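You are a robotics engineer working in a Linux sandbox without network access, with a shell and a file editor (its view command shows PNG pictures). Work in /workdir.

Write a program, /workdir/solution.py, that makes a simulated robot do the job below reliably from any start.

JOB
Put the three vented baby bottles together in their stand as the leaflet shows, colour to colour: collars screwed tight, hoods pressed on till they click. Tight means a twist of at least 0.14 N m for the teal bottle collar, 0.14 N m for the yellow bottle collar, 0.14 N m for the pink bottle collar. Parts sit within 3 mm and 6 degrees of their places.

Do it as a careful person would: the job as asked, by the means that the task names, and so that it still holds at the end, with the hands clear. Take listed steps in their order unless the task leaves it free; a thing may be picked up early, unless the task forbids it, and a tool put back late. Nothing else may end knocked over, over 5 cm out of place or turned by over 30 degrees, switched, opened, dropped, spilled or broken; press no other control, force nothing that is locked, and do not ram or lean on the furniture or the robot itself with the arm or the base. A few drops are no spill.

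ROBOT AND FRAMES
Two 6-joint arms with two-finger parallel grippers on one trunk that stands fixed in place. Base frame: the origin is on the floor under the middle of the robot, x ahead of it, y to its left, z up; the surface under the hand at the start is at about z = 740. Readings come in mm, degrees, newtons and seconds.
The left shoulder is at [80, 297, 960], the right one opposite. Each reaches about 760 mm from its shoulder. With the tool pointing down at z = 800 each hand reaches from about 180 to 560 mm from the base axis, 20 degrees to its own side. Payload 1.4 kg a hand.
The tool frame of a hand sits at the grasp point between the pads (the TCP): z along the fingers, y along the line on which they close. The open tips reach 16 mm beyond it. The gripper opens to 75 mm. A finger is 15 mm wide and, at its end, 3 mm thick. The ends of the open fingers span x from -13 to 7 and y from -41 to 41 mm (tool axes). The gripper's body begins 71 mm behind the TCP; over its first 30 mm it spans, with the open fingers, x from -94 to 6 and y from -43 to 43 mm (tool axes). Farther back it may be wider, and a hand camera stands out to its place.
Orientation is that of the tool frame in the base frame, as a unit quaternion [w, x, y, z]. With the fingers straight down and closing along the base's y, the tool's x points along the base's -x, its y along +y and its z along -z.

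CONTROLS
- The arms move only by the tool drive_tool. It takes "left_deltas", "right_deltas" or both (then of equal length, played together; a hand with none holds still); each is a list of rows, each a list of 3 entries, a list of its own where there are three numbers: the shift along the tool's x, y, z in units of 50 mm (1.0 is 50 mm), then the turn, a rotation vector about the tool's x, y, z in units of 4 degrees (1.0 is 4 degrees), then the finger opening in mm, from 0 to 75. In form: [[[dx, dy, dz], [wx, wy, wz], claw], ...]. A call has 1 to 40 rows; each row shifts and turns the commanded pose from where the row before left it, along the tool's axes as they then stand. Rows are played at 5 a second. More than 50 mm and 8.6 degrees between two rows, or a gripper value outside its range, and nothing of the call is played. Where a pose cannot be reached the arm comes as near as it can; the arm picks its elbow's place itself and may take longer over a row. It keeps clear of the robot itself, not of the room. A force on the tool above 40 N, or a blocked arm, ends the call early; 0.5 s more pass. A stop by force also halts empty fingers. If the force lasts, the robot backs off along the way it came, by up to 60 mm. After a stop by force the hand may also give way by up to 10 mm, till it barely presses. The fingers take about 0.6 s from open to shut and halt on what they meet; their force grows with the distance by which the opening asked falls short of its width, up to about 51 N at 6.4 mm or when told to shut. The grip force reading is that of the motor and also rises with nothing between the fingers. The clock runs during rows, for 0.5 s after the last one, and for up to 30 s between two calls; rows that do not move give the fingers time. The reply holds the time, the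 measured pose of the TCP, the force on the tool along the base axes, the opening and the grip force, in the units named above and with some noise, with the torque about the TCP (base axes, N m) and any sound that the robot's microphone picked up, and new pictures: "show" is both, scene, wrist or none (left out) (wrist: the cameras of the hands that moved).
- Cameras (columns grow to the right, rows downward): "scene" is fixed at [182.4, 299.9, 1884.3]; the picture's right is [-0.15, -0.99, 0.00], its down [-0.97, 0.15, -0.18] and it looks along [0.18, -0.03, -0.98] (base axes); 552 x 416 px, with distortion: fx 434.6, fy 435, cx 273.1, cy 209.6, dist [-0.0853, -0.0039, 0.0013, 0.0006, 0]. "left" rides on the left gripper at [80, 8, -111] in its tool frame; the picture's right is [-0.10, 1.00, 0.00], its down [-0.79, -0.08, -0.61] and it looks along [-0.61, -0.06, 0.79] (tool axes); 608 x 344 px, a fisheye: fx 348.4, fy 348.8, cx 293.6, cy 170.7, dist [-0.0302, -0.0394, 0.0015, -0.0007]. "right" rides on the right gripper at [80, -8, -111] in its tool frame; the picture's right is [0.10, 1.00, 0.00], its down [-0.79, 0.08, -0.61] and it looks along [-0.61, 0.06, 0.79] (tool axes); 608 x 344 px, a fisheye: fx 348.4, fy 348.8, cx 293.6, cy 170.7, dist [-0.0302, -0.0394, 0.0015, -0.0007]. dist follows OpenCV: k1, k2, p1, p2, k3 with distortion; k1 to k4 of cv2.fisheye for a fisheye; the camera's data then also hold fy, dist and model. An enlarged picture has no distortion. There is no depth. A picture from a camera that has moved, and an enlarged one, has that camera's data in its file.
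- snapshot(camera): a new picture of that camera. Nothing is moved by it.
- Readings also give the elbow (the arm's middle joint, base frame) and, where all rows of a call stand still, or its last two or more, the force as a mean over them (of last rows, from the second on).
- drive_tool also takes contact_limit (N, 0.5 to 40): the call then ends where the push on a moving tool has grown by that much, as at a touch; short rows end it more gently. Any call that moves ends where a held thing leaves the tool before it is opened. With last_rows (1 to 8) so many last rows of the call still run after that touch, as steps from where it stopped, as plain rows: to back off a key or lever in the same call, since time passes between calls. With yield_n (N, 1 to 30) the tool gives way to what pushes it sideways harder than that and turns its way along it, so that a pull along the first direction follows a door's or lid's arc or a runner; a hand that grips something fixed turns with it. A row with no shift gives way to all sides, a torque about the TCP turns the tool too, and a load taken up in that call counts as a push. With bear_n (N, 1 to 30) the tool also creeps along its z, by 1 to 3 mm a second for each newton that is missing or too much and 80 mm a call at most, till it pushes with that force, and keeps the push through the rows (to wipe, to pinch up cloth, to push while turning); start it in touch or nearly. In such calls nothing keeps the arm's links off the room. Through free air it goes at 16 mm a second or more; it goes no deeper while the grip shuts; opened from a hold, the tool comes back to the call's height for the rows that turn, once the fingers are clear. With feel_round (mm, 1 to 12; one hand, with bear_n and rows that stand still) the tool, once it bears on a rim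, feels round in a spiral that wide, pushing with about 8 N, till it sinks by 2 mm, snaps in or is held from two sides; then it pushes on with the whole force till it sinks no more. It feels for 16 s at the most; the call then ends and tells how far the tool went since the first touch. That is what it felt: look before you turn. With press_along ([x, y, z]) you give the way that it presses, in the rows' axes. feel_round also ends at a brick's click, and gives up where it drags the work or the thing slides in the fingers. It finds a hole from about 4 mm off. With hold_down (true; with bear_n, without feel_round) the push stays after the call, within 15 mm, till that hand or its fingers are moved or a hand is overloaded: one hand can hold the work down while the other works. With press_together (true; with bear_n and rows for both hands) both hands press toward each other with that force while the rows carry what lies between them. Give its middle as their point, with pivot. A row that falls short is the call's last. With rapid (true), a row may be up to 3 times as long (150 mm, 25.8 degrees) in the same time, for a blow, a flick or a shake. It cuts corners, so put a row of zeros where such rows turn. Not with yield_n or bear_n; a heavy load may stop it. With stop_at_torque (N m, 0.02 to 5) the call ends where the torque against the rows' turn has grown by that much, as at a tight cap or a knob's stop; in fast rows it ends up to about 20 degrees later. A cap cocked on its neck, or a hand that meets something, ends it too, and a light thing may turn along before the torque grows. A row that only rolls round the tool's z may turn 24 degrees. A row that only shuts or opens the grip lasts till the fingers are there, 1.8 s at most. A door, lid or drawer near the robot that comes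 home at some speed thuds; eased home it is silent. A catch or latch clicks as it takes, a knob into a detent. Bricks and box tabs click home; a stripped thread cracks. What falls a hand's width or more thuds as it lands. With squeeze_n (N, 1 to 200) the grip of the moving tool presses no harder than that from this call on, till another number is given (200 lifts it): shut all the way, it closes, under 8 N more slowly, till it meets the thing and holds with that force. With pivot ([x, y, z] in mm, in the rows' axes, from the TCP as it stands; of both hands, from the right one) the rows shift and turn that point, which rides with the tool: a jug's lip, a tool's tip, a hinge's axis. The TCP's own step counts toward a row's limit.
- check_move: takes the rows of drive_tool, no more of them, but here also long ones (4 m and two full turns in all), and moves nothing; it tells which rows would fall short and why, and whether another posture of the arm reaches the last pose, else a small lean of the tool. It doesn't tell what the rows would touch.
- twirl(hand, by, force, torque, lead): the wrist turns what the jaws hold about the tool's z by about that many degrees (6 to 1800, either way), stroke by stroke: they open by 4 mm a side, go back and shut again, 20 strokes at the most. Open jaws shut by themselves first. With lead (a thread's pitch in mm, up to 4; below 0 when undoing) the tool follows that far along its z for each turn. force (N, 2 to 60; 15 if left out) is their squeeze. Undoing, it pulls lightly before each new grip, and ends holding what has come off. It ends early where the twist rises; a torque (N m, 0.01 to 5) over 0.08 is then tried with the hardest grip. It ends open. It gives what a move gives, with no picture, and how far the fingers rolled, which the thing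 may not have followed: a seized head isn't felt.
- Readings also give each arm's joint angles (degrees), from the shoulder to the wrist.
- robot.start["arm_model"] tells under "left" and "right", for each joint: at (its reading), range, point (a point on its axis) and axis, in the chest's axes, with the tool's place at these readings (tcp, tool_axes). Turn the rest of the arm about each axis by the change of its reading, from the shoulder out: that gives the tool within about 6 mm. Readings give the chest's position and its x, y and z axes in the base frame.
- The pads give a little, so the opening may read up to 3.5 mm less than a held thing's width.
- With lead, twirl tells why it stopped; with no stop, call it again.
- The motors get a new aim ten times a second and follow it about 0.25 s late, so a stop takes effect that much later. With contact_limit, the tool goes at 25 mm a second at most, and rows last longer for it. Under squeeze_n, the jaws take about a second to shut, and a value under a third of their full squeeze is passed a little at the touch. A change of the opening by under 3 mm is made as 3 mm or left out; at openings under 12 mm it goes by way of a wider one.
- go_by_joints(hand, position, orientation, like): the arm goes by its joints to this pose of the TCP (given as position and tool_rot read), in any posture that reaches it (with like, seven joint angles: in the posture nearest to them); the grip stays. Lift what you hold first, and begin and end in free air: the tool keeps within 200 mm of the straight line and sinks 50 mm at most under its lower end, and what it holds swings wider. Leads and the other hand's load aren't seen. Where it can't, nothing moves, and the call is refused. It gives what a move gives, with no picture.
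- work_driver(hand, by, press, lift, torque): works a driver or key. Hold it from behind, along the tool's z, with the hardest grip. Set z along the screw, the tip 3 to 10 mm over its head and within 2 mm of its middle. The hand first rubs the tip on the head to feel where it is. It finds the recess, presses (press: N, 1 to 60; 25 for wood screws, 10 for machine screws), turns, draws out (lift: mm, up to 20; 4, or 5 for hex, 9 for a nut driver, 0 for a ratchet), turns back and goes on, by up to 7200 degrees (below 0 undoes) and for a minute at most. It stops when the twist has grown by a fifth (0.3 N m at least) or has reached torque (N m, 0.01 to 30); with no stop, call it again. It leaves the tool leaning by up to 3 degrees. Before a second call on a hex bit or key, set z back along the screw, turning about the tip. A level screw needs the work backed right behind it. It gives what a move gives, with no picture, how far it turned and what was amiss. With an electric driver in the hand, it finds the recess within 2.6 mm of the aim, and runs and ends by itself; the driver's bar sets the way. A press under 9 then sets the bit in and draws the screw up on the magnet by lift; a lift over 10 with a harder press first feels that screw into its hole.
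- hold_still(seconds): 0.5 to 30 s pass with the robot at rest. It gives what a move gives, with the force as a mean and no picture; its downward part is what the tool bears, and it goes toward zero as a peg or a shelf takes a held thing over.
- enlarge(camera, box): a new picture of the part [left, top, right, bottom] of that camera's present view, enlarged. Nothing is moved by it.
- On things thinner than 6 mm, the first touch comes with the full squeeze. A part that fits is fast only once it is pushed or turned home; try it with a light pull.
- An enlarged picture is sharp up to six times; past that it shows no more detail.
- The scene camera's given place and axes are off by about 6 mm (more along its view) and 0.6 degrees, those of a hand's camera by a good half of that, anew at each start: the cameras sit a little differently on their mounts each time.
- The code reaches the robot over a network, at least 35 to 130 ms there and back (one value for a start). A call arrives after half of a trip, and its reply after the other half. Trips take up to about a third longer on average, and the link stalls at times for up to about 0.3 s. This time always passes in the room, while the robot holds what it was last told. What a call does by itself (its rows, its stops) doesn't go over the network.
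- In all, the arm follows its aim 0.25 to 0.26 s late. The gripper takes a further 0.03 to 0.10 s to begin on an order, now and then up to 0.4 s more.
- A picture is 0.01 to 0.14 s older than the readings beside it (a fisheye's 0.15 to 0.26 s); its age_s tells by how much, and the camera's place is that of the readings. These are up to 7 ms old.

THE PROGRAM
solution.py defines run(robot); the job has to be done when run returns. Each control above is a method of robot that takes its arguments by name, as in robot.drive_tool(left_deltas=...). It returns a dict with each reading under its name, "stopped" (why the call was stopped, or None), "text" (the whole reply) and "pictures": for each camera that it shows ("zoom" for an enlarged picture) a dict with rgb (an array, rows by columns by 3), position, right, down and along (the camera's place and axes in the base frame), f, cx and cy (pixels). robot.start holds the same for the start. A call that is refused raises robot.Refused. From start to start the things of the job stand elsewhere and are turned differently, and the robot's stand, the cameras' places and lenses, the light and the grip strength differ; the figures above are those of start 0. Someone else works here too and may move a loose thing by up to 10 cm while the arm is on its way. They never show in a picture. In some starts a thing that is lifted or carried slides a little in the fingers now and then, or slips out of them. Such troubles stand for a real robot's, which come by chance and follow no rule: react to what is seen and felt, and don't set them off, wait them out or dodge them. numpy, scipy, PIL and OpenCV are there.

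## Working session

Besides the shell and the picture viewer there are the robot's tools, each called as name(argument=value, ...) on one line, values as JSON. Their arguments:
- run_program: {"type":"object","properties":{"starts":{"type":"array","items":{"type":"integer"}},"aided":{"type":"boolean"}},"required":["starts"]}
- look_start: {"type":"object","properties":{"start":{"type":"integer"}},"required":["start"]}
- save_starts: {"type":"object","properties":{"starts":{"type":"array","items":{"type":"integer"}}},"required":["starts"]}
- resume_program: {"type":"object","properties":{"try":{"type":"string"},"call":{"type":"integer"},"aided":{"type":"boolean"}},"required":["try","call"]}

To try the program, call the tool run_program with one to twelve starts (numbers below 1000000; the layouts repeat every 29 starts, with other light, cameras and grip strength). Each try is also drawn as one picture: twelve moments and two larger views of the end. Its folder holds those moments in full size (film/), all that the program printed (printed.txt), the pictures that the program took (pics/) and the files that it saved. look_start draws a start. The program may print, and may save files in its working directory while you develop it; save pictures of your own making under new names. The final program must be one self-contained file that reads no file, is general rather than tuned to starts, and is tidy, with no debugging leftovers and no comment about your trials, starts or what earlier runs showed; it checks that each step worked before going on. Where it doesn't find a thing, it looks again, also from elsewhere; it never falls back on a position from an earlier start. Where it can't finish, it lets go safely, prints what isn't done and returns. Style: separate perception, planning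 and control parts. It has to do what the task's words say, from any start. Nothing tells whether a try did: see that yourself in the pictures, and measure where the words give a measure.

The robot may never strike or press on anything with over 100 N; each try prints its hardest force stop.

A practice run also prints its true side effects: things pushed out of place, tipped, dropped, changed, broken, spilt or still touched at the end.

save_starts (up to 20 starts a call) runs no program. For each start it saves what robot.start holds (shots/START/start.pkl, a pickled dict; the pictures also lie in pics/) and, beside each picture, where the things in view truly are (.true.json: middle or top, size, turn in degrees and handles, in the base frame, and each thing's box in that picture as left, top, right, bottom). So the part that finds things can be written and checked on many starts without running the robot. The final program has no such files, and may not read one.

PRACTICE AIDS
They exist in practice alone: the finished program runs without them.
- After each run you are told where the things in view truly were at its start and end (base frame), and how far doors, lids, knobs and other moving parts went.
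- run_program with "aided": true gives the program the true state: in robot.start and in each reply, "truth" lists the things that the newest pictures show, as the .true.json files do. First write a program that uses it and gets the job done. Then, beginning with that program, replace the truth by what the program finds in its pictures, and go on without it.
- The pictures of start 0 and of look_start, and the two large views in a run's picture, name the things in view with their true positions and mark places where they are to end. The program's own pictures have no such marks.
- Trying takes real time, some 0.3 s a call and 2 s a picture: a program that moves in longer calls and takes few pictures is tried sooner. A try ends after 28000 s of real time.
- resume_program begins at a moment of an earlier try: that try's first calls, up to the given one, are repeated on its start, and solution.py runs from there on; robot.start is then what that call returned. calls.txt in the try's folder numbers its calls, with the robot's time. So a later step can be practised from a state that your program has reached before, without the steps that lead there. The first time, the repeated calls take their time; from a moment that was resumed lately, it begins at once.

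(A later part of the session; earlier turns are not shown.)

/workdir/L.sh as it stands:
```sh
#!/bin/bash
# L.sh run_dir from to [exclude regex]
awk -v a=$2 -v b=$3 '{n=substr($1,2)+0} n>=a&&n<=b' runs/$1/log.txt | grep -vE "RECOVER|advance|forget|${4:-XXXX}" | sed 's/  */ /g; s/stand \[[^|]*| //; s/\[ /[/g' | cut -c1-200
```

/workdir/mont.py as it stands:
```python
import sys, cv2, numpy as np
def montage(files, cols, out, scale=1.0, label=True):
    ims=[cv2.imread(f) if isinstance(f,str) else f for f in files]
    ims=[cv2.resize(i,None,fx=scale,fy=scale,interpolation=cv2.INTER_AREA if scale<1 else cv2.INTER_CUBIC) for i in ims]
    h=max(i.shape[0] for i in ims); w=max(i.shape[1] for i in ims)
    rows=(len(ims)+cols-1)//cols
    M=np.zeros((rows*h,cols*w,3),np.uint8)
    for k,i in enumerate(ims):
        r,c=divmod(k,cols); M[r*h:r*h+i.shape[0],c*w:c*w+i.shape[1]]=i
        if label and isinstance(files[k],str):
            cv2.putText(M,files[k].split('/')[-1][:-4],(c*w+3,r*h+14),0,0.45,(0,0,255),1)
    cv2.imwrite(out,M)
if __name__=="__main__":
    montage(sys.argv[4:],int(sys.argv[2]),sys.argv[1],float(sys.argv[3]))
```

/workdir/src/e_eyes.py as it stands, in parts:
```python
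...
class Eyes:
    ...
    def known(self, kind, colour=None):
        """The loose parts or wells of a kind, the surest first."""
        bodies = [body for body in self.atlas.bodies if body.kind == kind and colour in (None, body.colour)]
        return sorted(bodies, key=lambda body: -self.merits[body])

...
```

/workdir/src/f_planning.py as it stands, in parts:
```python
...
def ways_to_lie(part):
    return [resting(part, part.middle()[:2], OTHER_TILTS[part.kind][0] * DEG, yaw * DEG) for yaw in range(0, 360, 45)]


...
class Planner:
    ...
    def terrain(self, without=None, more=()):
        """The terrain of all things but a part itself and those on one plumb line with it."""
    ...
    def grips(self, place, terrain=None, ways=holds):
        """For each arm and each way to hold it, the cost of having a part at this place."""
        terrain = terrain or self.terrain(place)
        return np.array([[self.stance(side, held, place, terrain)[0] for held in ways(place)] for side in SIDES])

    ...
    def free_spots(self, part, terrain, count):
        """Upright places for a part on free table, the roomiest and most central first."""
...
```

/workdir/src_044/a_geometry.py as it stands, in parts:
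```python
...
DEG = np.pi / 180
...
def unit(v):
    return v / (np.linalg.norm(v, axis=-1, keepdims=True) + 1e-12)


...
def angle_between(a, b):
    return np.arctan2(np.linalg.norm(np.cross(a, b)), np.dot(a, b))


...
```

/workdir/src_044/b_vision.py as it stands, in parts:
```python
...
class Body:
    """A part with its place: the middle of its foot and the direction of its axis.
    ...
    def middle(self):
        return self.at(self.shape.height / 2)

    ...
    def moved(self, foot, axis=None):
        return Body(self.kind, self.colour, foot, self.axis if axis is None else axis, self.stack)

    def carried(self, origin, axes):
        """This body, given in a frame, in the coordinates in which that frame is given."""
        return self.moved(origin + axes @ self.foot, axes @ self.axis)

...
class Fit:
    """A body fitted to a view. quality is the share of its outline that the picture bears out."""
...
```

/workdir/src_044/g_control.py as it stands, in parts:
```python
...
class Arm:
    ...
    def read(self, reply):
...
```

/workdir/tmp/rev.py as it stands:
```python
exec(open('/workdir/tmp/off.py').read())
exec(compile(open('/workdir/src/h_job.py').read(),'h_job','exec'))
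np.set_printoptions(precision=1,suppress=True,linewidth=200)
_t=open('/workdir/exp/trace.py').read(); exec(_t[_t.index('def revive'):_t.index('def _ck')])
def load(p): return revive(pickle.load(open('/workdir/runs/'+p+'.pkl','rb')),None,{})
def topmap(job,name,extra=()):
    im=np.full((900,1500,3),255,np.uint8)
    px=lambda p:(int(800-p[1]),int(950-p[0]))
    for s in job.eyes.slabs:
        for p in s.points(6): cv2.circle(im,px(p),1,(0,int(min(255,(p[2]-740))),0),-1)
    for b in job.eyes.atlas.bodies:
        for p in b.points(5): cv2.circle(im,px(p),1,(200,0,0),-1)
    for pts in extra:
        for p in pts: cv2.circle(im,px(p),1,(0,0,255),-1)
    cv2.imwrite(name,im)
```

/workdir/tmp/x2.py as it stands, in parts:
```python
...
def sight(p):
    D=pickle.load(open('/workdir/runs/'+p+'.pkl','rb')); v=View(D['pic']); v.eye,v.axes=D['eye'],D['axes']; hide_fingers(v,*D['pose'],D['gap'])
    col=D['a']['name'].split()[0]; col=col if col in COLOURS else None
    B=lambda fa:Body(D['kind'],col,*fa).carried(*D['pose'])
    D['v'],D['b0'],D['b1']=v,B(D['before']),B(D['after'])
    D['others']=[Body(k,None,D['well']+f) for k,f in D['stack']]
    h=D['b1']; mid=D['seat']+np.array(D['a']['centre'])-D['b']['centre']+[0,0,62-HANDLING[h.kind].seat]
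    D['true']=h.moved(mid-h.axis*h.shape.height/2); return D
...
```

View /workdir/tmp/m.jpg

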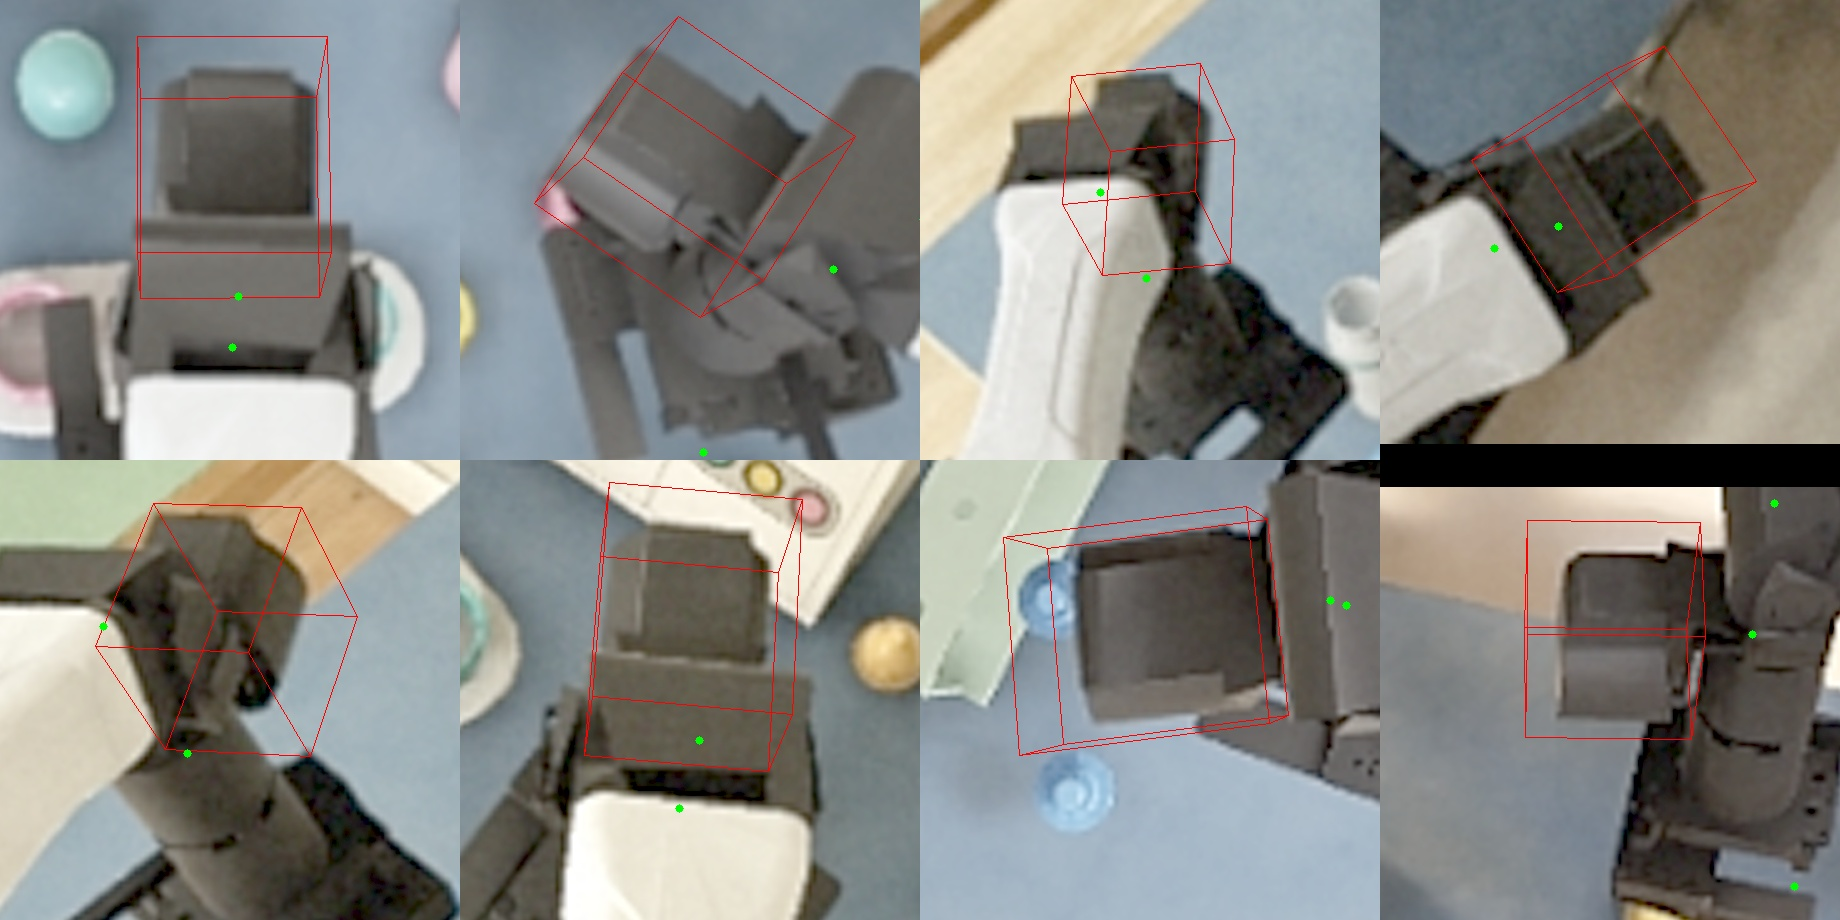

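```bash
cd /workdir && ./L.sh 045_start269 221 700 "hardest|settle|gap|reloc" | cut -c1-170 | grep -vE "onseat bottle q0.[0-4].*FAILED" | head -230
```

```text
#222 501s SEARCH [bottle]
#224 504s locate teal well q0.97 n59 d [10.2 3.4 -0.3] 
#226 512s locate teal well q0.91 n55 d [10.6 3.5 0.1] 
#228 523s locate teal well q0.93 n29 d [10.7 2.8 -0. ] 
#235 532s locate teal well q0.97 n36 d [10.4 4.1 0.1] 
#235 532s onseat bottle q0.78 n94 d [3.2 -3.1 7.2] ax [-12. 11.1] 
#235 532s note bottle@[449.3 131.2 755.2] ax[-12. 11.1 54.9] (0.9,)
#237 542s locate teal well q0.75 n16 d [11.5 3.8 0.1] FAILED
#237 542s onseat bottle q0.59 n22 d [2.9 5.2 -2.3] ax [-7.4 5.2] FAILED
#239 550s locate teal well q0.69 n16 d [4. 5.9 -0. ] FAILED
#239 550s onseat bottle q0.53 n53 d [4.1 4.9 -5.1] ax [-18. 0.9] FAILED
#243 564s locate teal well q0.89 n18 d [11.2 3.3 0.1] FAILED
#243 564s onseat bottle q0.60 n102 d [2.6 7.6 -1.4] ax [-15.8 12.2] FAILED
#245 572s locate teal well q0.84 n19 d [10.7 2.4 -0.2] FAILED
#256 614s searched; missing [bottle]
#256 614s PICK Move(0 left teal bottle@[449.3 131.2 755.2] ax[-12. 11.1 54.9] lean8 )
#259 627s locate teal well q0.84 n32 d [10.7 3.4 -0.1] 
#259 627s DOUBT teal bottle@[449.3 131.2 755.2] ax[-12. 11.1 54.9]
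#261 636s locate teal well q0.45 n31 d [10.4 2. 0.5] FAILED
#261 636s DOUBT teal bottle@[449.3 131.2 755.2] ax[-12. 11.1 54.9]
#263 646s locate teal well q0.83 n23 d [10.6 1.2 -0.4] FAILED
#263 646s DOUBT teal bottle@[449.3 131.2 755.2] ax[-12. 11.1 54.9]
#263 646s FORGOT teal bottle@[449.3 131.2 755.2] ax[-12. 11.1 54.9] in inspect merit 0.5
#263 646s >>> Trying again: the teal bottle is not where it was.
#265 653s >>> Trying again: no bottle is to be seen.
#267 655s SEARCH [bottle]
#269 658s locate teal well q0.30 n63 d [6.1 1.4 -0.1] FAILED
#271 666s locate teal well q0.79 n62 d [10.9 3.6 -0.7] 
#273 674s locate teal well q0.93 n69 d [10.3 3.4 0. ] 
#280 684s locate teal well q0.94 n36 d [10.4 4.1 0.1] 
#280 684s onseat bottle q0.77 n95 d [3.2 -3.2 7.3] ax [-12. 11.1] 
#280 684s note bottle@[449.2 131.6 755.3] ax[-12. 11.1 54.9] (0.9,)
#282 693s note teal bottle@[274.4 277.9 766. ] ax[8.3 -56.7 0.1] (0.9893617033958435,)
#282 693s locate teal well q0.43 n34 d [-7.5 7. -0. ] FAILED
#284 700s searched; missing []
#284 700s PICK Move(56 left teal bottle@[273.7 277.7 766. ] ax[8.3 -56.7 0.1] lean64 )
#303 746s >>> Trying again: stopped in row 10 (left hand): the arm was blocked (forearm on something outside); the commanded pose is now the measured one.
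#306 751s PICK Move(64 left teal bottle@[273.5 277.5 766.2] ax[8.3 -56.7 0.1] lean64 )
#308 756s DOUBT teal bottle@[273.5 277.5 766.2] ax[8.3 -56.7 0.1]
#310 762s FORGOT bottle@[449.2 131.6 755.3] ax[-12. 11.1 54.9] in review merit 0.9
#310 762s FORGOT teal bottle@[273.5 277.5 766.2] ax[8.3 -56.7 0.1] in discover merit 0.5
#310 762s note teal bottle@[297.4 280.3 766.7] ax[10. -56.4 -0.7] (0.868686854839325,)
#310 762s locate teal well q0.80 n20 d [12.3 0.6 1. ] FAILED
#334 821s INSERT left teal well@[435.6 130.8 739.9]
#336 827s DOUBT pink well@[323.7 18.1 739.9] yellow well@[379.7 74.5 740. ] teal well@[435.6 130.8 739.9] yellow well@[207.1 758.6 740. ]
#338 831s DOUBT pink well@[323.7 18.1 739.9] yellow well@[379.7 74.5 740. ] teal well@[435.7 130.8 739.9] yellow well@[207.2 758.6 740. ]
#340 837s FORGOT teal well@[435.7 130.8 739.9] in discover merit 0.5
#340 837s note teal well@[450.1 133.2 740. ] (np.float64(0.8541666666666666),)
#342 844s held q [48 61 65 50 64] d [3.4 -0.2 2.1] ang 1.0 
#342 844s sight bottle lean 67 est [-8.7 1.8 24.2] tilt [1.4 0.6] q66
#344 848s held q [67 67 67 58 51] d [-0.5 -0.1 0. ] ang 2.1 
#344 848s sight bottle lean 65 est [-5.5 2.9 25.6] tilt [-1.3 -0.2] q67
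#347 854s held q [60 60 57 59 51] d [0.1 -0. -0. ] ang 0.1 
#347 854s sight bottle lean 65 est [1.1 2.9 28.8] tilt [-2.1 -1.9] q60
#350 859s held q [61 66 68 62 48] d [0.1 0. -0.4] ang 1.6 
#350 859s sight bottle lean 67 est [0.4 0.7 0.1] tilt [0.6 -0.2] q68
#350 859s lowered True F [-4.5 2.1 6.3]
#353 865s onseat teal bottle q0.78 n81 d [0.9 0. 0. ] ax [0.2 -0.6] 
#353 865s truth: bottle [451 142 802] t0 z748.0
#353 865s SEARCH [yellow well, pink well]
#399 960s searched; missing [yellow well, pink well]
#399 960s PICK Move(0 left vent@[459.6 540.8 740.1] lean22 )
#411 987s INSERT left teal well@[449.7 133.4 739.8]
#415 996s sight vent lean 20 est [5.8 0.1 89.6] tilt [-2.5 0.4] ERR [0.1 1.9 1.1] truetilt 1 q89
#417 1000s sight vent lean 21 est [-1.4 0.6 9. ] tilt [0.6 -0.1] ERR [-0.3 0.2 0.5] truetilt 1 q85
#421 1008s held q [82] d [1.3 0.5 2. ] ang 0.7 
#421 1008s sight vent lean 21 est [-0. 1.3 6.9] tilt [0.6 -0.7] ERR [-0.7 0.3 1.4] truetilt 1 q83
#425 1016s sight vent lean 20 est [0.1 -0.3 0.6] tilt [-0.1 -0.2] ERR [-1.2 0.2 0.1] truetilt 0 q78
#425 1016s lowered True F [-1.3 0.8 3.1]
#428 1022s locate teal bottle q0.59 n102 d [0. -0.3 1.3] 
#428 1022s onseat vent q0.72 n78 d [-1.3 0.8 1.4] ax [0.8 0.2] 
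#428 1022s truth: bottle [450 141 802] t0 z748.0 | tube [451 141 827] t0 z784.0
#428 1022s PICK Move(1 left vent@[498.5 455.1 740. ] lean22 )
#438 1042s INSERT left yellow well@[379.8 74.5 740. ]
#440 1046s DOUBT teal well@[449.6 133.3 739.8] yellow well@[379.8 74.5 740. ] pink well@[323.8 18.1 739.9] yellow well@[206.7 759.1 740. ]
#444 1055s held q [90] d [-1.2 -0.5 1. ] ang 1.7 
#444 1055s locate yellow bottle q0.28 n29 d [4.8 4.2 0.1] FAILED
#444 1055s sight vent lean 21 est [0.9 3.7 84.7] tilt [-1.3 0.4] ERR [10.3 8.2 0.3] truetilt 0 q90
#446 1059s held q [72 78 77 78 73] d [-0.3 0.4 0.2] ang 0.8 
#446 1059s locate yellow bottle q0.41 n109 d [3.6 5.2 -0.1] FAILED
#446 1059s sight vent lean 20 est [0.7 0.4 11.3] tilt [-0.2 -0.5] ERR [10.6 9.4 -0.2] truetilt 2 q78
#450 1068s held q [74 78 72 76 71] d [0.2 -0.1 -0.1] ang 0.3 
#450 1068s locate yellow bottle q0.37 n111 d [3.9 5.1 0.2] FAILED
#450 1068s sight vent lean 21 est [1.2 0.2 11.5] tilt [-0.1 -0.3] ERR [11. 9.2 -0. ] truetilt 1 q78
#456 1081s locate yellow bottle q0.39 n114 d [5.2 4.7 0.1] FAILED
#456 1081s sight vent lean 19 est [1.2 0.4 4.7] tilt [-0.5 -0.1] ERR [10.4 8.7 0.2] truetilt 0 q78
#456 1081s lowered False F [-3.9 1.9 5.1]
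#458 1084s held q [73 70 64 74 70] d [-0.2 0.1 0.1] ang 0.4 
#458 1084s locate yellow bottle q0.47 n115 d [3.6 5.3 -0.2] FAILED
#458 1084s sight vent lean 19 est [-1.1 0.8 10.5] tilt [0.1 -0.4] ERR [10. 9.5 0. ] truetilt 1 q74
#460 1088s held q [72 72 71 71 68] d [-0.2 0. 0.1] ang 0.3 
#460 1088s locate yellow bottle q0.44 n111 d [3.5 5. 0.2] FAILED
#460 1088s sight vent lean 19 est [1.9 0.3 10.8] tilt [-0.8 -0.5] ERR [11.2 8.8 -0.7] truetilt 0 q72
#462 1091s locate yellow bottle q0.45 n118 d [4.3 4.6 0. ] FAILED
#462 1091s sight vent lean 18 est [0.8 0.1 4.6] tilt [-0.2 -0.2] ERR [10.7 9.1 0.1] truetilt 0 q84
#462 1091s lowered False F [-2.7 1.6 4.5]
#464 1094s locate yellow bottle q0.45 n117 d [3.5 4.6 -0.5] FAILED
#464 1094s sight vent lean 18 est [-1.2 0.2 11.6] tilt [0.6 -0.2] ERR [10.5 9.4 0.1] truetilt 1 q79
#466 1098s held q [72 72 75 71 70] d [-0. -0.1 -0. ] ang 0.2 
#466 1098s locate yellow bottle q0.46 n114 d [3.8 4.3 0.1] FAILED
#466 1098s sight vent lean 18 est [0.7 -0.2 11.8] tilt [0.1 -0. ] ERR [10.4 8.7 -0.7] truetilt 1 q75
#468 1101s locate yellow bottle q0.47 n120 d [4.5 3.7 0.6] FAILED
#468 1101s sight vent lean 17 est [0.1 -0.2 4.6] tilt [-0.5 -0.2] ERR [10. 8.7 0.1] truetilt 0 q78
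#468 1101s lowered False F [-4. 1.9 3.3]
#470 1104s held q [73 73 69 62 63] d [-0.1 0.1 0.1] ang 0.2 
#470 1104s locate yellow bottle q0.53 n119 d [8.5 3.2 0.3] 
#470 1104s sight vent lean 16 est [-7.4 -6.7 11.7] tilt [0.3 -0.2] ERR [4.2 1.1 -0.8] truetilt 1 q74
#474 1113s held q [74 78 77 77 69] d [-0.5 0.2 0.1] ang 0.8 
#474 1113s locate yellow bottle q0.46 n111 d [6.1 4.9 -0.3] FAILED
#474 1113s sight vent lean 16 est [9.4 7.3 13.3] tilt [-2.7 -0.6] ERR [10.9 8.9 -0.2] truetilt 2 q79
#477 1119s locate yellow bottle q0.47 n121 d [5.3 4.1 0.1] FAILED
#477 1119s sight vent lean 15 est [1.8 -0.1 4.3] tilt [-0.7 -0.4] ERR [10.5 9.2 -0.2] truetilt 1 q83
#477 1119s lowered False F [-2.3 1.7 5.5]
#480 1124s locate yellow bottle q0.45 n80 d [4.3 4.1 0.4] FAILED
#480 1124s onseat vent q0.78 n79 d [1. -0.8 5.2] ax [-0.4 0.3] 
#482 1128s locate yellow bottle q0.75 n99 d [12.8 1.5 0.8] 
#482 1128s onseat vent q0.52 n48 d [-1.2 1.5 -2.4] ax [-12.5 11.6] FAILED
#484 1133s locate yellow bottle q0.62 n92 d [7.2 2.2 0.1] 
#484 1133s onseat vent q0.79 n83 d [-2.9 -1.6 1.2] ax [-2.3 -0.6] 
#486 1140s locate yellow bottle q0.33 n89 d [0.7 -7.7 0.2] FAILED
#486 1140s onseat vent q0.77 n83 d [1.1 -0. 5.6] ax [0.3 1. ] 
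#486 1140s note vent@[382.5 72.5 786.9] (3,)
#486 1140s truth: tube [382 81 832] t0 z789.0 | bottle [394 84 802] t0 z748.0
#486 1140s >>> Trying again: the vent doesn't sit right.
#488 1143s PICK Move(0 left vent@[382.5 72.5 786.9] lean22 )
#498 1165s INSERT left yellow well@[380.9 74. 740. ]
#500 1169s DOUBT teal well@[450.6 132.8 739.7] yellow well@[380.8 74. 740. ] pink well@[324.9 17.6 739.9] yellow well@[207.7 758.8 740. ]
#504 1178s locate yellow bottle q0.39 n40 d [6.8 4.2 0.1] FAILED
#504 1178s sight vent lean 21 est [0.1 4.5 84.6] tilt [-1. -0.4] ERR [9.5 9.4 0.1] truetilt 1 q88
#506 1182s locate yellow bottle q0.47 n113 d [4.1 5.6 0.3] FAILED
#506 1182s sight vent lean 22 est [-1.1 1.8 10.4] tilt [1.2 -0.2] ERR [9. 9.4 -0. ] truetilt 2 q76
#510 1190s locate yellow bottle q0.43 n112 d [4.7 5.5 0.6] FAILED
#510 1190s sight vent lean 22 est [2.3 -0. 10.9] tilt [0.5 -0.2] ERR [9.4 10.1 0.4] truetilt 1 q78
#512 1193s held q [82] d [-1.4 -0.1 0.5] ang 2.0 
#512 1193s locate yellow bottle q0.44 n119 d [5.3 5.8 0.2] FAILED
#512 1193s sight vent lean 20 est [1.4 0.5 4.7] tilt [-0.6 -0.1] ERR [9.6 9.8 0.2] truetilt 0 q82
#512 1193s lowered False F [-3.5 2.5 4.9]
#514 1196s locate yellow bottle q0.44 n113 d [7.8 3.8 0.3] FAILED
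#514 1196s sight vent lean 20 est [-3.9 -0.1 10.3] tilt [0.5 0.1] ERR [8. 8.7 0.8] truetilt 1 q81
#517 1202s locate yellow bottle q0.40 n114 d [4.4 5.1 0.3] FAILED
#517 1202s sight vent lean 20 est [1.1 -0.3 11.2] tilt [-0.6 -0.2] ERR [9.2 9. -0.3] truetilt 0 q75
#519 1206s locate yellow bottle q0.39 n119 d [5.4 4.6 0.6] FAILED
#519 1206s sight vent lean 19 est [-0.2 -0.2 4.7] tilt [-0.6 -0.4] ERR [9.4 9.1 0.2] truetilt 0 q83
#519 1206s lowered False F [-3.2 2. 2.6]
#521 1209s locate yellow bottle q0.67 n112 d [10.4 2.2 0.6] 
#521 1209s sight vent lean 19 est [-10.2 -8.1 9.7] tilt [0.5 -0.1] ERR [0.9 0.2 0.2] truetilt 1 q83
#523 1212s locate yellow bottle q0.47 n110 d [5.4 5.6 -0.3] FAILED
#523 1212s sight vent lean 18 est [6.8 8.2 12. ] tilt [-2.1 -0.5] ERR [9.3 9.7 -0.5] truetilt 2 q81
#526 1218s locate yellow bottle q0.49 n121 d [5.4 5.2 0.4] FAILED
#526 1218s sight vent lean 18 est [-0.5 0.3 4.5] tilt [-0.3 -0.4] ERR [9.7 10.2 -0. ] truetilt 0 q84
#526 1218s lowered False F [-2. 1.5 4.1]
#528 1221s locate yellow bottle q0.50 n126 d [5.2 4.6 0.1] 
#528 1221s sight vent lean 17 est [-3.3 -6.2 11.7] tilt [0.3 -0. ] ERR [7.9 2.1 -0.8] truetilt 1 q80
#532 1229s locate yellow bottle q0.47 n116 d [4.9 5.5 0. ] FAILED
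#532 1229s sight vent lean 17 est [4.4 7.1 12.8] tilt [-1.5 -0.3] ERR [9.5 9.6 -0.7] truetilt 1 q77
#537 1240s locate yellow bottle q0.42 n124 d [6. 5.1 0.6] FAILED
#537 1240s sight vent lean 17 est [1.5 0.1 4.5] tilt [0.1 -0.2] ERR [8.7 10.3 -0. ] truetilt 0 q80
#537 1240s lowered False F [-2.5 1.4 3.5]
#540 1246s locate yellow bottle q0.46 n82 d [4.3 5.6 0.2] FAILED
#540 1246s onseat vent q0.74 n79 d [1.9 -2.1 3.6] ax [-0.6 1.5] 
#542 1249s locate yellow bottle q0.79 n97 d [12.7 1.2 0.6] 
#542 1249s onseat vent q0.56 n47 d [-1.5 1.6 -2.1] ax [-12.6 11.7] FAILED
#544 1254s locate yellow bottle q0.42 n92 d [0.8 -8.7 0.1] FAILED
#544 1254s onseat vent q0.81 n83 d [1.5 2.2 8.7] ax [0. -0.5] 
#546 1261s locate yellow bottle q0.48 n89 d [7.1 1.5 0.2] FAILED
#546 1261s onseat vent q0.80 n82 d [1.3 -1.3 4.5] ax [-1. -0.3] 
#546 1261s note vent@[382.9 71.4 787.4] (3,)
#546 1261s truth: tube [382 81 832] t0 z789.0 | bottle [394 84 802] t0 z748.0
#546 1261s >>> Trying again: the vent doesn't sit right.
#548 1264s PICK Move(1 right vent@[382.9 71.4 787.4] lean28 )
#559 1290s INSERT right yellow well@[381.6 73.8 740. ]
#561 1294s DOUBT teal well@[451.4 132.6 739.6] yellow well@[381.6 73.8 740. ] pink well@[325.7 17.4 739.9] yellow well@[208.3 759.2 740. ]
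#563 1299s FORGOT yellow hood@[205.9 538.2 740. ] in discover merit 0.6
#563 1299s note yellow well@[199.7 552.9 740.1] (0.7489451169967651,)
#565 1303s locate yellow bottle q0.32 n19 d [6.5 2.5 0.4] FAILED
#565 1303s sight vent lean 28 est [-3.6 -1.5 80.1] tilt [1.5 -0. ] ERR [7.7 -8.7 1.6] truetilt 1 q79
#567 1308s locate yellow bottle q0.38 n96 d [4.9 -4.8 -0.4] FAILED
#567 1308s sight vent lean 28 est [-0.1 0.5 13.3] tilt [-0.7 0.1] ERR [7.6 -9. 0.8] truetilt 1 q82
#570 1313s locate yellow bottle q0.34 n89 d [5.8 -5.5 0.1] FAILED
#570 1313s sight vent lean 28 est [2.6 -0.4 14.3] tilt [-1.2 -0. ] ERR [7.7 -9.5 1.8] truetilt 1 q80
#572 1316s locate yellow bottle q0.10 n78 d [6.3 6.8 -0.1] FAILED
#572 1316s sight vent lean 28 est [1.5 0. 5.9] tilt [-0.2 -0.1] ERR [8.4 -8.6 1.4] truetilt 0 q83
#572 1316s lowered False F [-1.7 -2.6 3.5]
#574 1319s locate yellow bottle q0.12 n80 d [6.7 7.2 -0.2] FAILED
#574 1319s sight vent lean 28 est [-1.4 -1.1 9.5] tilt [0.2 0.2] ERR [7.4 -9.4 1. ] truetilt 1 q82
#577 1325s locate yellow bottle q0.35 n92 d [4.8 -5.4 0.1] FAILED
#577 1325s sight vent lean 28 est [0.9 -0.4 10. ] tilt [-0.2 0.3] ERR [7.8 -9.2 0.5] truetilt 0 q79
#579 1328s locate yellow bottle q0.19 n79 d [6. 5.7 0.1] FAILED
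#579 1328s sight vent lean 27 est [0.4 -0.3 5.9] tilt [-0.1 0.1] ERR [8. -8.4 1.4] truetilt 0 q85
#579 1328s lowered False F [-0.7 -1. 2.8]
#581 1331s locate yellow bottle q0.33 n97 d [3.3 -4.4 -0.3] FAILED
#581 1331s sight vent lean 27 est [-1. 1. 13.4] tilt [0.4 0.1] ERR [7.8 -7.3 1.9] truetilt 0 q86
#585 1339s locate yellow bottle q0.33 n96 d [5.5 -4.7 -0.3] FAILED
#585 1339s sight vent lean 27 est [0.6 0.7 13.4] tilt [0.1 0.2] ERR [8.5 -9.6 0.9] truetilt 0 q82
#587 1342s locate yellow bottle q0.18 n80 d [4.1 6. -0. ] FAILED
#587 1342s sight vent lean 26 est [-0.1 1.3 5.7] tilt [-0.2 0.3] ERR [7.9 -9.1 1.2] truetilt 0 q81
#587 1342s lowered False F [-2.6 -2.1 2.1]
#589 1345s locate yellow bottle q0.36 n95 d [5.2 -6.2 -0.6] FAILED
#589 1345s sight vent lean 26 est [-1.2 0. 10.5] tilt [0. 0.3] ERR [8.3 -9.1 1. ] truetilt 1 q84
#594 1356s locate yellow bottle q0.34 n99 d [5.4 -5.4 0.2] FAILED
#594 1356s sight vent lean 26 est [2.2 -0.4 11.7] tilt [-0.3 0.2] ERR [7.7 -9. 1.2] truetilt 0 q80
#596 1358s locate yellow bottle q0.13 n82 d [4.9 6.6 0. ] FAILED
#596 1358s sight vent lean 26 est [1.7 -0.3 5.7] tilt [-0.1 0.1] ERR [8.5 -9. 1.2] truetilt 0 q82
#596 1358s lowered False F [-2.6 -4.5 2. ]
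#598 1364s onseat yellow bottle q0.52 n22 d [-3.6 4.1 9.6] ax [16.9 -0.2] FAILED
#600 1368s locate yellow well q0.42 n20 d [7.4 1.8 0. ] FAILED
#600 1368s onseat yellow bottle q0.56 n125 d [8.3 -3.1 -1.5] ax [3.5 5.5] 
#602 1372s locate yellow well q0.00 n0 d [2.5 -6. 0. ] FAILED
#602 1372s onseat yellow bottle q0.59 n110 d [3. -0.8 3. ] ax [5.6 0.4] 
#604 1378s locate yellow well q0.43 n30 d [9.4 1.2 -0.3] FAILED
#604 1378s onseat yellow bottle q0.43 n111 d [7.6 4.6 -2.6] ax [4.3 3.5] FAILED
#604 1378s note yellow bottle@[389.8 70.2 747.2] ax[3.5 5.5 56.9] (3,)
#604 1378s truth: bottle [394 84 802] t0 z748.0
#604 1378s >>> Trying again: the yellow bottle doesn't sit right.
#606 1383s PUT_DOWN right vent@[410. -40. 740.]
#613 1398s note vent@[411.6 -39.4 740. ] (3,)
#613 1398s PICK Move(1 left yellow bottle@[390.9 69.6 748. ] ax[3.5 5.5 56.9] lean22 )
#616 1407s DOUBT yellow bottle@[391. 69.6 748. ] ax[3.5 5.5 56.9]
#618 1412s locate yellow well q0.30 n44 d [9.2 0.5 0.2] FAILED
#618 1412s DOUBT yellow bottle@[390.9 69.6 748. ] ax[3.5 5.5 56.9]
#620 1420s locate yellow well q0.34 n29 d [6. 6.1 -0.1] FAILED
#620 1420s DOUBT yellow bottle@[390.9 69.6 748. ] ax[3.5 5.5 56.9]
#620 1420s FORGOT yellow bottle@[390.9 69.6 748. ] ax[3.5 5.5 56.9] in inspect merit 0.5
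#620 1420s >>> Trying again: the yellow bottle is not where it was.
#623 1428s SEARCH [pink well, bottle]
#625 1431s locate yellow well q0.62 n68 d [13. 2.2 0.6] 
#625 1431s onseat bottle q0.80 n126 d [0.5 -0.1 -0.5] ax [0.2 -0.2] 
#625 1431s note bottle@[394.6 76.1 748. ] (0.9,)
#669 1527s searched; missing [pink well]
#669 1527s PICK Move(1 left yellow bottle@[394.7 76.1 747.8] lean22 )
```

```bash
cd /workdir && ls runs/045_start181/ck06*.pkl; cat > tmp/y3.py <<'E'
exec(open('/workdir/tmp/rev.py').read())
job=load('045_start181/ck0638'); P=job.planner; E=job.eyes
for b in E.atlas.bodies: print(b,b.foot,b.axis,E.merits[b])
t=E.known('teat')[0]; t=t.moved([310.6,229,758.5],unit(np.array([-54.6,-5,-17.])))
terr=P.terrain(t)
print(P.grips(t,terr)); print(P.grips(t,terr,side_holds))
for s in P.free_spots(t,terr,3):
    print(s.foot,P.grips(s,terr).min())
    for laid in ways_to_lie(s): print(laid.axis,P.grips(laid,terr).min(),(P.grips(laid,terr)+P.grips(t,terr)).min(),(P.grips(laid,terr,side_holds)+P.grips(t,terr,side_holds)).min(),(P.grips(laid,terr)+P.grips(s,terr)).min())
E
python3 tmp/y3.py
```

```text
runs/045_start181/ck0616.pkl
runs/045_start181/ck0638.pkl
runs/045_start181/ck0641.pkl
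runs/045_start181/ck0656.pkl
runs/045_start181/ck0671.pkl
runs/045_start181/ck0686.pkl
yellow well [451.  216.7 740. ] [-0. -0.  1.] 78.0
teal hood [282.2 136.6 740.1] [0. 0. 1.] 29.0
yellow hood [462.8 -55.8 740.2] [ 0. -0.  1.] 105.0
pink hood [ 429.6 -191.2  740. ] [ 0. -0.  1.] 74.0
teal well [460.  136.9 739.6] [-0.  0.  1.] 106.8965517282486
pink well [442.8 296.2 739.9] [-0. -0.  1.] 54.79310345649719
teat [312.3 227.  757.4] [-1.  -0.1 -0.3] 3.0
teat [443.4 295.8 857.5] [ 0. -0.  1.] 0.9
pink collar [379.    5.4 764.6] [-0.7 -0.7  0. ] 3
[[  inf   inf   inf   inf   inf   inf   inf   inf 311.2 304.7 303.5 303.1 303.1 302.9 302.4]
 [307.7   inf   inf   inf   inf   inf   inf   inf   inf   inf   inf 306.8 305.4 304.7 303.9]]
[[  inf 300.7   2.3   0.1 300.4 305.8 306.7 307.7 301.9 301.8 302.6   inf   inf   inf]
 [  inf   inf 302.3   3.2  50.8 305.3 305.6 306.4 305.3   inf   inf   inf   inf   inf]]
[ 370. -100.  740.] 0.028686121989792316
[ 1.   0.  -0.3] inf inf 6.763571652902627 inf
[ 0.7  0.7 -0.3] 301.889787212175 604.2592921281387 0.5032488285031842 303.37724103861643
[ 0.   1.  -0.3] 301.51331333232895 605.3818831290221 0.6430949583688107 308.747006273155
[-0.7  0.7 -0.3] 301.2706088811841 605.1391786778772 3.615504967819299 302.95796747041965
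[-1.   0.  -0.3] 303.60340542175953 607.4719752184527 0.663303124680174 306.1617485029834
[-0.7 -0.7 -0.3] 301.54191609147284 603.9114210074365 1.1412661711345804 303.18403486271717
[-0.  -1.  -0.3] 301.82451202430053 605.6930818209937 3.4124417272014207 303.5486633630707
[ 0.7 -0.7 -0.3] 301.1177131541981 604.9862829508913 3.9752727149421068 303.6174033974281
[310. -80. 740.] 0.028035438112475553
[ 1.   0.  -0.3] 308.3450804327729 610.7145853487366 6.405226426843891 608.9674369675306
[ 0.7  0.7 -0.3] 301.7863695554212 604.1558744713849 0.5064162563888384 302.8428438400946
[ 0.   1.  -0.3] 302.5962038982981 606.4647736949912 0.21909162781231348 605.3537426820174
[-0.7  0.7 -0.3] 301.06058761457484 604.9291574112681 0.849454461861615 303.1416557756928
[-1.   0.  -0.3] 302.11159481382646 604.4810997297902 0.4062604317581597 302.82451360831806
[-0.7 -0.7 -0.3] 301.3103082583495 603.6798131743133 1.1017387996771895 304.442624726502
[-0.  -1.  -0.3] 301.9331246779022 605.8016944745954 3.3612326212615664 304.09610150330224
[ 0.7 -0.7 -0.3] 301.0111301031875 604.8796998998807 3.8255800108734928 303.1845257128315
[310.  60. 740.] 0.03762765597075632
[ 1.   0.  -0.3] 303.55850124586846 607.4270710425617 303.10930166940614 604.8988707141175
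[ 0.7  0.7 -0.3] 301.3082376781798 603.6777425941435 0.7151501754240853 305.1591159995782
[ 0.   1.  -0.3] 302.5796027106642 604.9491076266279 0.2482410894806069 307.15755233299706
[-0.7  0.7 -0.3] 301.36577419474713 605.2343439914403 0.39823234198644997 303.03544065549295
[-1.   0.  -0.3] 302.12889155773814 604.4983964737019 0.5209140413054391 303.3491279230192
[-0.7 -0.7 -0.3] 300.9656660862143 603.335171002178 0.9871249827590161 304.5126042616764
[-0.  -1.  -0.3] 309.3054454696498 616.9928569373162 4.234893304193195 610.2137340532483
[ 0.7 -0.7 -0.3] 301.50426096897047 605.3728307656636 4.398794326701358 302.68706454004644
```

```bash
cd /workdir && for r in 89 237 301 331 362 395; do echo == $r; grep ">>>" runs/045_start$r/log.txt | cut -c1-150; done; grep -h "held q" runs/04*/log.txt | awk -F'd \\[' '{print $2}' | awk '{gsub(/\]/,""); d=sqrt($1*$1+$2*$2+$3*$3); if(d>4) print d}' | sort -n | tr '\n' ' '
```

```text
== 89
#227 455s  >>> Trying again: the teat is not to be seen in front of the hand.
#728 1519s  >>> All three bottles are put together.
== 237
#186 389s  >>> Trying again: the fingers missed the vent and stopped 0 mm apart.
#191 397s  >>> Trying again: the vent is not where it was.
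#225 484s  >>> Trying again: the vent is not where it was.
#828 1750s  >>> All three bottles are put together.
== 301
#752 1548s  >>> Trying again: the fingers missed the yellow hood and stopped 0 mm apart.
#757 1558s  >>> Trying again: the yellow hood is not where it was.
#849 1743s  >>> All three bottles are put together.
== 331
#195 409s  >>> Trying again: the teat is not to be seen in front of the hand.
#686 1472s  >>> All three bottles are put together.
== 362
#688 1455s  >>> All three bottles are put together.
== 395
#230 477s  >>> Trying again: the teat is not to be seen in front of the hand.
#275 559s  >>> Trying again: stopped in row 4 (left hand): the held thing left the tool; the commanded pose is now the measured one.
#638 1303s  >>> Trying again: the pink collar doesn't go home.
#827 1718s  >>> Trying again: the pink capped doesn't go home.
#984 2033s  >>> All three bottles are put together.
4.00125 4.00375 4.02741 4.21663 4.47884 4.47884 4.56727 4.70213 4.74342 4.86415 4.998 5.4461 5.52359 6.66408 7.36003 7.54321 8.21036 8.99833 9.1236 9.97848 12.874 14.5365 
```

```bash
cd /workdir && cat > tmp/y4.py <<'E'
exec(open('/workdir/tmp/x2.py').read().split("if __name__")[0])
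import collections
DS=[]
for f in sorted(glob.glob('runs/04[45]_start*/s0*.pkl')):
    if '269' in f.split('/')[1]: continue
    D=pickle.load(open(f,'rb'))
    if D['kind']==sys.argv[1]: DS.append(f[5:-4])
print(len(DS)); R=[]
for p in DS:
    D=sight(p); v=D['v']; b=D['b1']
    if (b.foot-D['seat'])[2]<12: continue
    ray=unit(b.middle()-v.eye); lean=angle_between(-D['pose'][1][:,2],b.axis)/DEG
    f=Fit(v,b,D['others'],(6,6,6),4*DEG,reaches=(4,2,1.5,1.5))
    tk=Body(b.kind,None,*D['taken']).carried(*D['pose']) if 'taken' in D else b
    R.append((lean,(f.body.middle()-D['true'].middle())@ray,(b.middle()-D['true'].middle())@ray,(tk.middle()-D['true'].middle())@ray,f.quality,np.sqrt(ray@np.linalg.inv(f.information[:3,:3])@ray),'045' in p))
R=np.array(R); np.set_printoptions(precision=2)
for new in (0,1):
  for lo,hi in ((0,18),(18,25),(25,36),(36,46),(46,56),(56,70)):
    a=R[(R[:,0]>=lo)&(R[:,0]<hi)&(R[:,6]==new)]
    if len(a): print(new,lo,hi,len(a),'free/used/taken/q/sd',np.median(a[:,1:6],0),'std',a[:,1:4].std(0))
E
python3 tmp/y4.py collar; python3 tmp/y4.py hood
```

```text
267
0 0 18 22 free/used/taken/q/sd [0.19 0.51 0.51 0.91 0.32] std [0.89 0.78 0.78]
0 18 25 10 free/used/taken/q/sd [-0.22 -0.75 -0.75  0.93  0.33] std [0.58 0.91 0.91]
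0 25 36 20 free/used/taken/q/sd [-0.53 -0.43 -0.43  0.9   0.38] std [0.63 0.71 0.71]
0 36 46 19 free/used/taken/q/sd [-1.22 -0.96 -0.96  0.79  0.43] std [0.69 0.9  0.9 ]
0 46 56 12 free/used/taken/q/sd [-0.66 -1.01 -1.01  0.76  0.51] std [1.09 2.22 2.22]
0 56 70 11 free/used/taken/q/sd [-2.37 -5.67 -5.67  0.9   0.56] std [0.96 1.93 1.93]
1 0 18 18 free/used/taken/q/sd [0.19 0.25 0.42 0.91 0.29] std [0.58 0.63 0.59]
1 18 25 10 free/used/taken/q/sd [-0.28  0.04 -0.23  0.92  0.31] std [0.92 0.83 0.81]
1 25 36 11 free/used/taken/q/sd [0.32 0.73 0.64 0.87 0.33] std [0.75 0.56 0.83]
1 36 46 17 free/used/taken/q/sd [-0.86 -0.78 -0.74  0.69  0.46] std [1.14 0.54 0.5 ]
1 46 56 23 free/used/taken/q/sd [-1.14 -2.06 -2.17  0.89  0.58] std [1.47 1.05 1.09]
1 56 70 16 free/used/taken/q/sd [ 0.53 -3.24 -2.85  0.82  0.59] std [1.91 0.79 0.74]
156
0 0 18 7 free/used/taken/q/sd [-0.1  -0.71 -0.71  0.92  0.25] std [1.01 0.47 0.47]
0 18 25 4 free/used/taken/q/sd [ 0.38 -0.13 -0.13  0.87  0.26] std [0.49 0.7  0.7 ]
0 25 36 9 free/used/taken/q/sd [0.97 0.1  0.1  0.82 0.25] std [0.76 1.11 1.11]
0 36 46 15 free/used/taken/q/sd [ 0.51 -0.84 -0.84  0.89  0.27] std [0.82 1.09 1.09]
1 0 18 4 free/used/taken/q/sd [ 1.44  0.7  -0.05  0.91  0.22] std [1.09 1.01 0.76]
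1 18 25 6 free/used/taken/q/sd [ 0.71  0.42 -0.05  0.86  0.23] std [1.09 0.95 0.82]
1 25 36 15 free/used/taken/q/sd [1.   0.32 0.02 0.87 0.26] std [0.49 0.99 1.  ]
1 36 46 9 free/used/taken/q/sd [1.12 0.41 0.12 0.92 0.31] std [0.38 0.78 0.79]
```

```bash
cd /workdir && ./L.sh 045_start89 218 240 | tail -12; echo; ./L.sh 045_start331 186 206 | tail -12; echo; ./L.sh 045_start395 220 300 "settle|sight"; python3 mont.py tmp/m.jpg 3 0.7 runs/045_start89/f0227.jpg runs/045_start331/f0195.jpg runs/045_start395/f0230.jpg
```

```text
#222 445s onseat teat q0.75 n95 d [-1.4 -0.2 2.6] ax [-1.2 0.6] 
#222 445s truth: bottle [489 329 802] t0 z748.0 | tube [489 329 827] t0 z784.0 | teat [489 329 878] t0 z858.0
#222 445s PICK Move(0 left teat@[349.9 134.1 739.9] lean15 )
#227 455s FORGOT teat@[349.9 134.1 739.9] in review merit 0.5
#227 455s note teat@[386.6 221.9 740.4] (0.8658536672592163,)
#227 455s locate teat q0.00 n91 d [-6. -4.2 0. ] FAILED
#227 455s >>> Trying again: the teat is not to be seen in front of the hand.
#230 460s SEARCH [teat]
#232 463s searched; missing []
#232 463s PICK Move(1 left teat@[386.5 221.9 740.4] lean22 )
#239 479s settle x1 step mm [-0.4 1.2 -1.5]
#240 479s reloc teat q0.84 n142 ray/side/up [0.8 0.4 -0.5] elbow 130 

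#187 394s sight vent lean 20 est [-0.7 -0.5 0.3] tilt [0.3 -0. ] ERR [-0.2 0.3 -0.2] truetilt 0 q76
#187 394s lowered True F [-0.9 2.5 3.4]
#190 400s onseat vent q0.77 n70 d [-1.3 0.9 0.3] ax [-0.7 0.6] 
#190 400s truth: tube [281 29 827] t0 z784.0 | bottle [281 30 802] t0 z748.0
#190 400s PICK Move(0 left teat@[362.6 -152.4 740. ] lean22 )
#195 409s FORGOT teat@[362.6 -152.5 740. ] in review merit 0.5
#195 409s note teat@[311.2 -130.8 740.1] (np.float64(0.7796731810180508),)
#195 409s locate teat q0.02 n103 d [-3. 3.8 0. ] FAILED
#195 409s >>> Trying again: the teat is not to be seen in front of the hand.
#198 415s SEARCH [teat]
#200 418s searched; missing []
#200 418s PICK Move(0 left teat@[311.1 -130.9 740.1] lean15 )

#222 463s lowered True F [-2. 1.5 1.3]
#225 467s onseat teat q0.86 n86 d [-0.4 -0.2 -0.9] ax [-0.1 0.1] 
#225 467s truth: teat [635 81 878] t0 z858.0 | bottle [635 81 802] t0 z748.0 | tube [635 81 827] t0 z784.0
#225 467s PICK Move(1 left teat@[401. -28.8 740.1] lean34 )
#230 477s FORGOT teat@[401.1 -28.8 740.1] in review merit 0.5
#230 477s note teat@[460.2 -78.5 740.1] (0.8857142925262451,)
#230 477s locate teat q0.07 n88 d [2.1 -8.7 1.4] FAILED
#230 477s >>> Trying again: the teat is not to be seen in front of the hand.
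#233 482s SEARCH [teat]
#235 485s searched; missing []
#235 485s PICK Move(1 left teat@[460.4 -78.4 740.1] lean34 )
#244 502s reloc teat q0.78 n121 ray/side/up [1.7 -1.5 -0.4] elbow 78 
#246 506s gap 25.2 crept [-0.1 -0.6 0.2]
#247 508s INSERT left yellow well@[614.1 168.3 740. ]
#251 516s locate yellow bottle q0.63 n52 d [0.1 0.6 0.1] 
#253 518s locate yellow bottle q0.64 n70 d [1.1 0.5 -0.3] 
#256 523s locate yellow bottle q0.56 n64 d [0.4 -0.2 -0.8] 
#260 531s lowered True F [-3.2 0.3 1.5]
#263 536s locate yellow bottle q0.62 n47 d [1.6 -0.7 0.5] 
#263 536s onseat teat q0.84 n90 d [-0. 0.5 -1.6] ax [-0.9 0. ] 
#263 536s truth: teat [626 161 878] t0 z858.0 | bottle [626 160 802] t0 z748.0 | tube [626 161 827] t0 z784.0
#263 536s PICK Move(1 left teat@[383.6 151.1 740.1] lean34 )
#271 551s reloc teat q0.85 n124 ray/side/up [1.8 1.1 -0.6] elbow 138 
#274 557s gap 30.4 crept [-0. -0.4 0.1]
#275 559s [drive_tool] ['stopped in row 4 (left hand): the held thing left the tool; the commanded pose is now the measured one']
#275 559s >>> Trying again: stopped in row 4 (left hand): the held thing left the tool; the commanded pose is now the measured one.
#277 562s INSERT left teal well@[605.6 247.8 739.9]
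#281 570s held q [39 62 66 63 66] d [3.7 0.2 8.2] ang 6.7 
#281 570s locate teal bottle q0.58 n51 d [-0.7 -0.6 0.2] 
#283 573s held q [66 58 58 59 66] d [-0.1 0. 0.2] ang 1.7 
#283 573s locate teal bottle q0.45 n63 d [-0.1 -0. -0.2] FAILED
#285 576s held q [63 63 63 61 63] d [-0.1 0. 0.2] ang 0.2 
#285 576s locate teal bottle q0.49 n67 d [0.6 -0.4 0.5] FAILED
#291 589s held q [70 49 53 55 70] d [-0.4 0.1 1. ] ang 4.1 
#291 589s locate teal bottle q0.59 n74 d [0.2 -0.1 0.4] 
#291 589s lowered True F [-4.6 0. 0.2]
#294 593s locate teal bottle q0.52 n37 d [1.9 -0.9 0. ] FAILED
#294 593s onseat teat q0.80 n82 d [1.3 -0.6 0.2] ax [1. -0.2] 
#294 593s truth: bottle [618 240 802] t0 z748.0 | tube [618 240 827] t0 z784.0 | teat [619 240 878] t0 z858.0
#294 593s PICK Move(5 left yellow collar@[473.9 177.3 740.2] lean40 )
```

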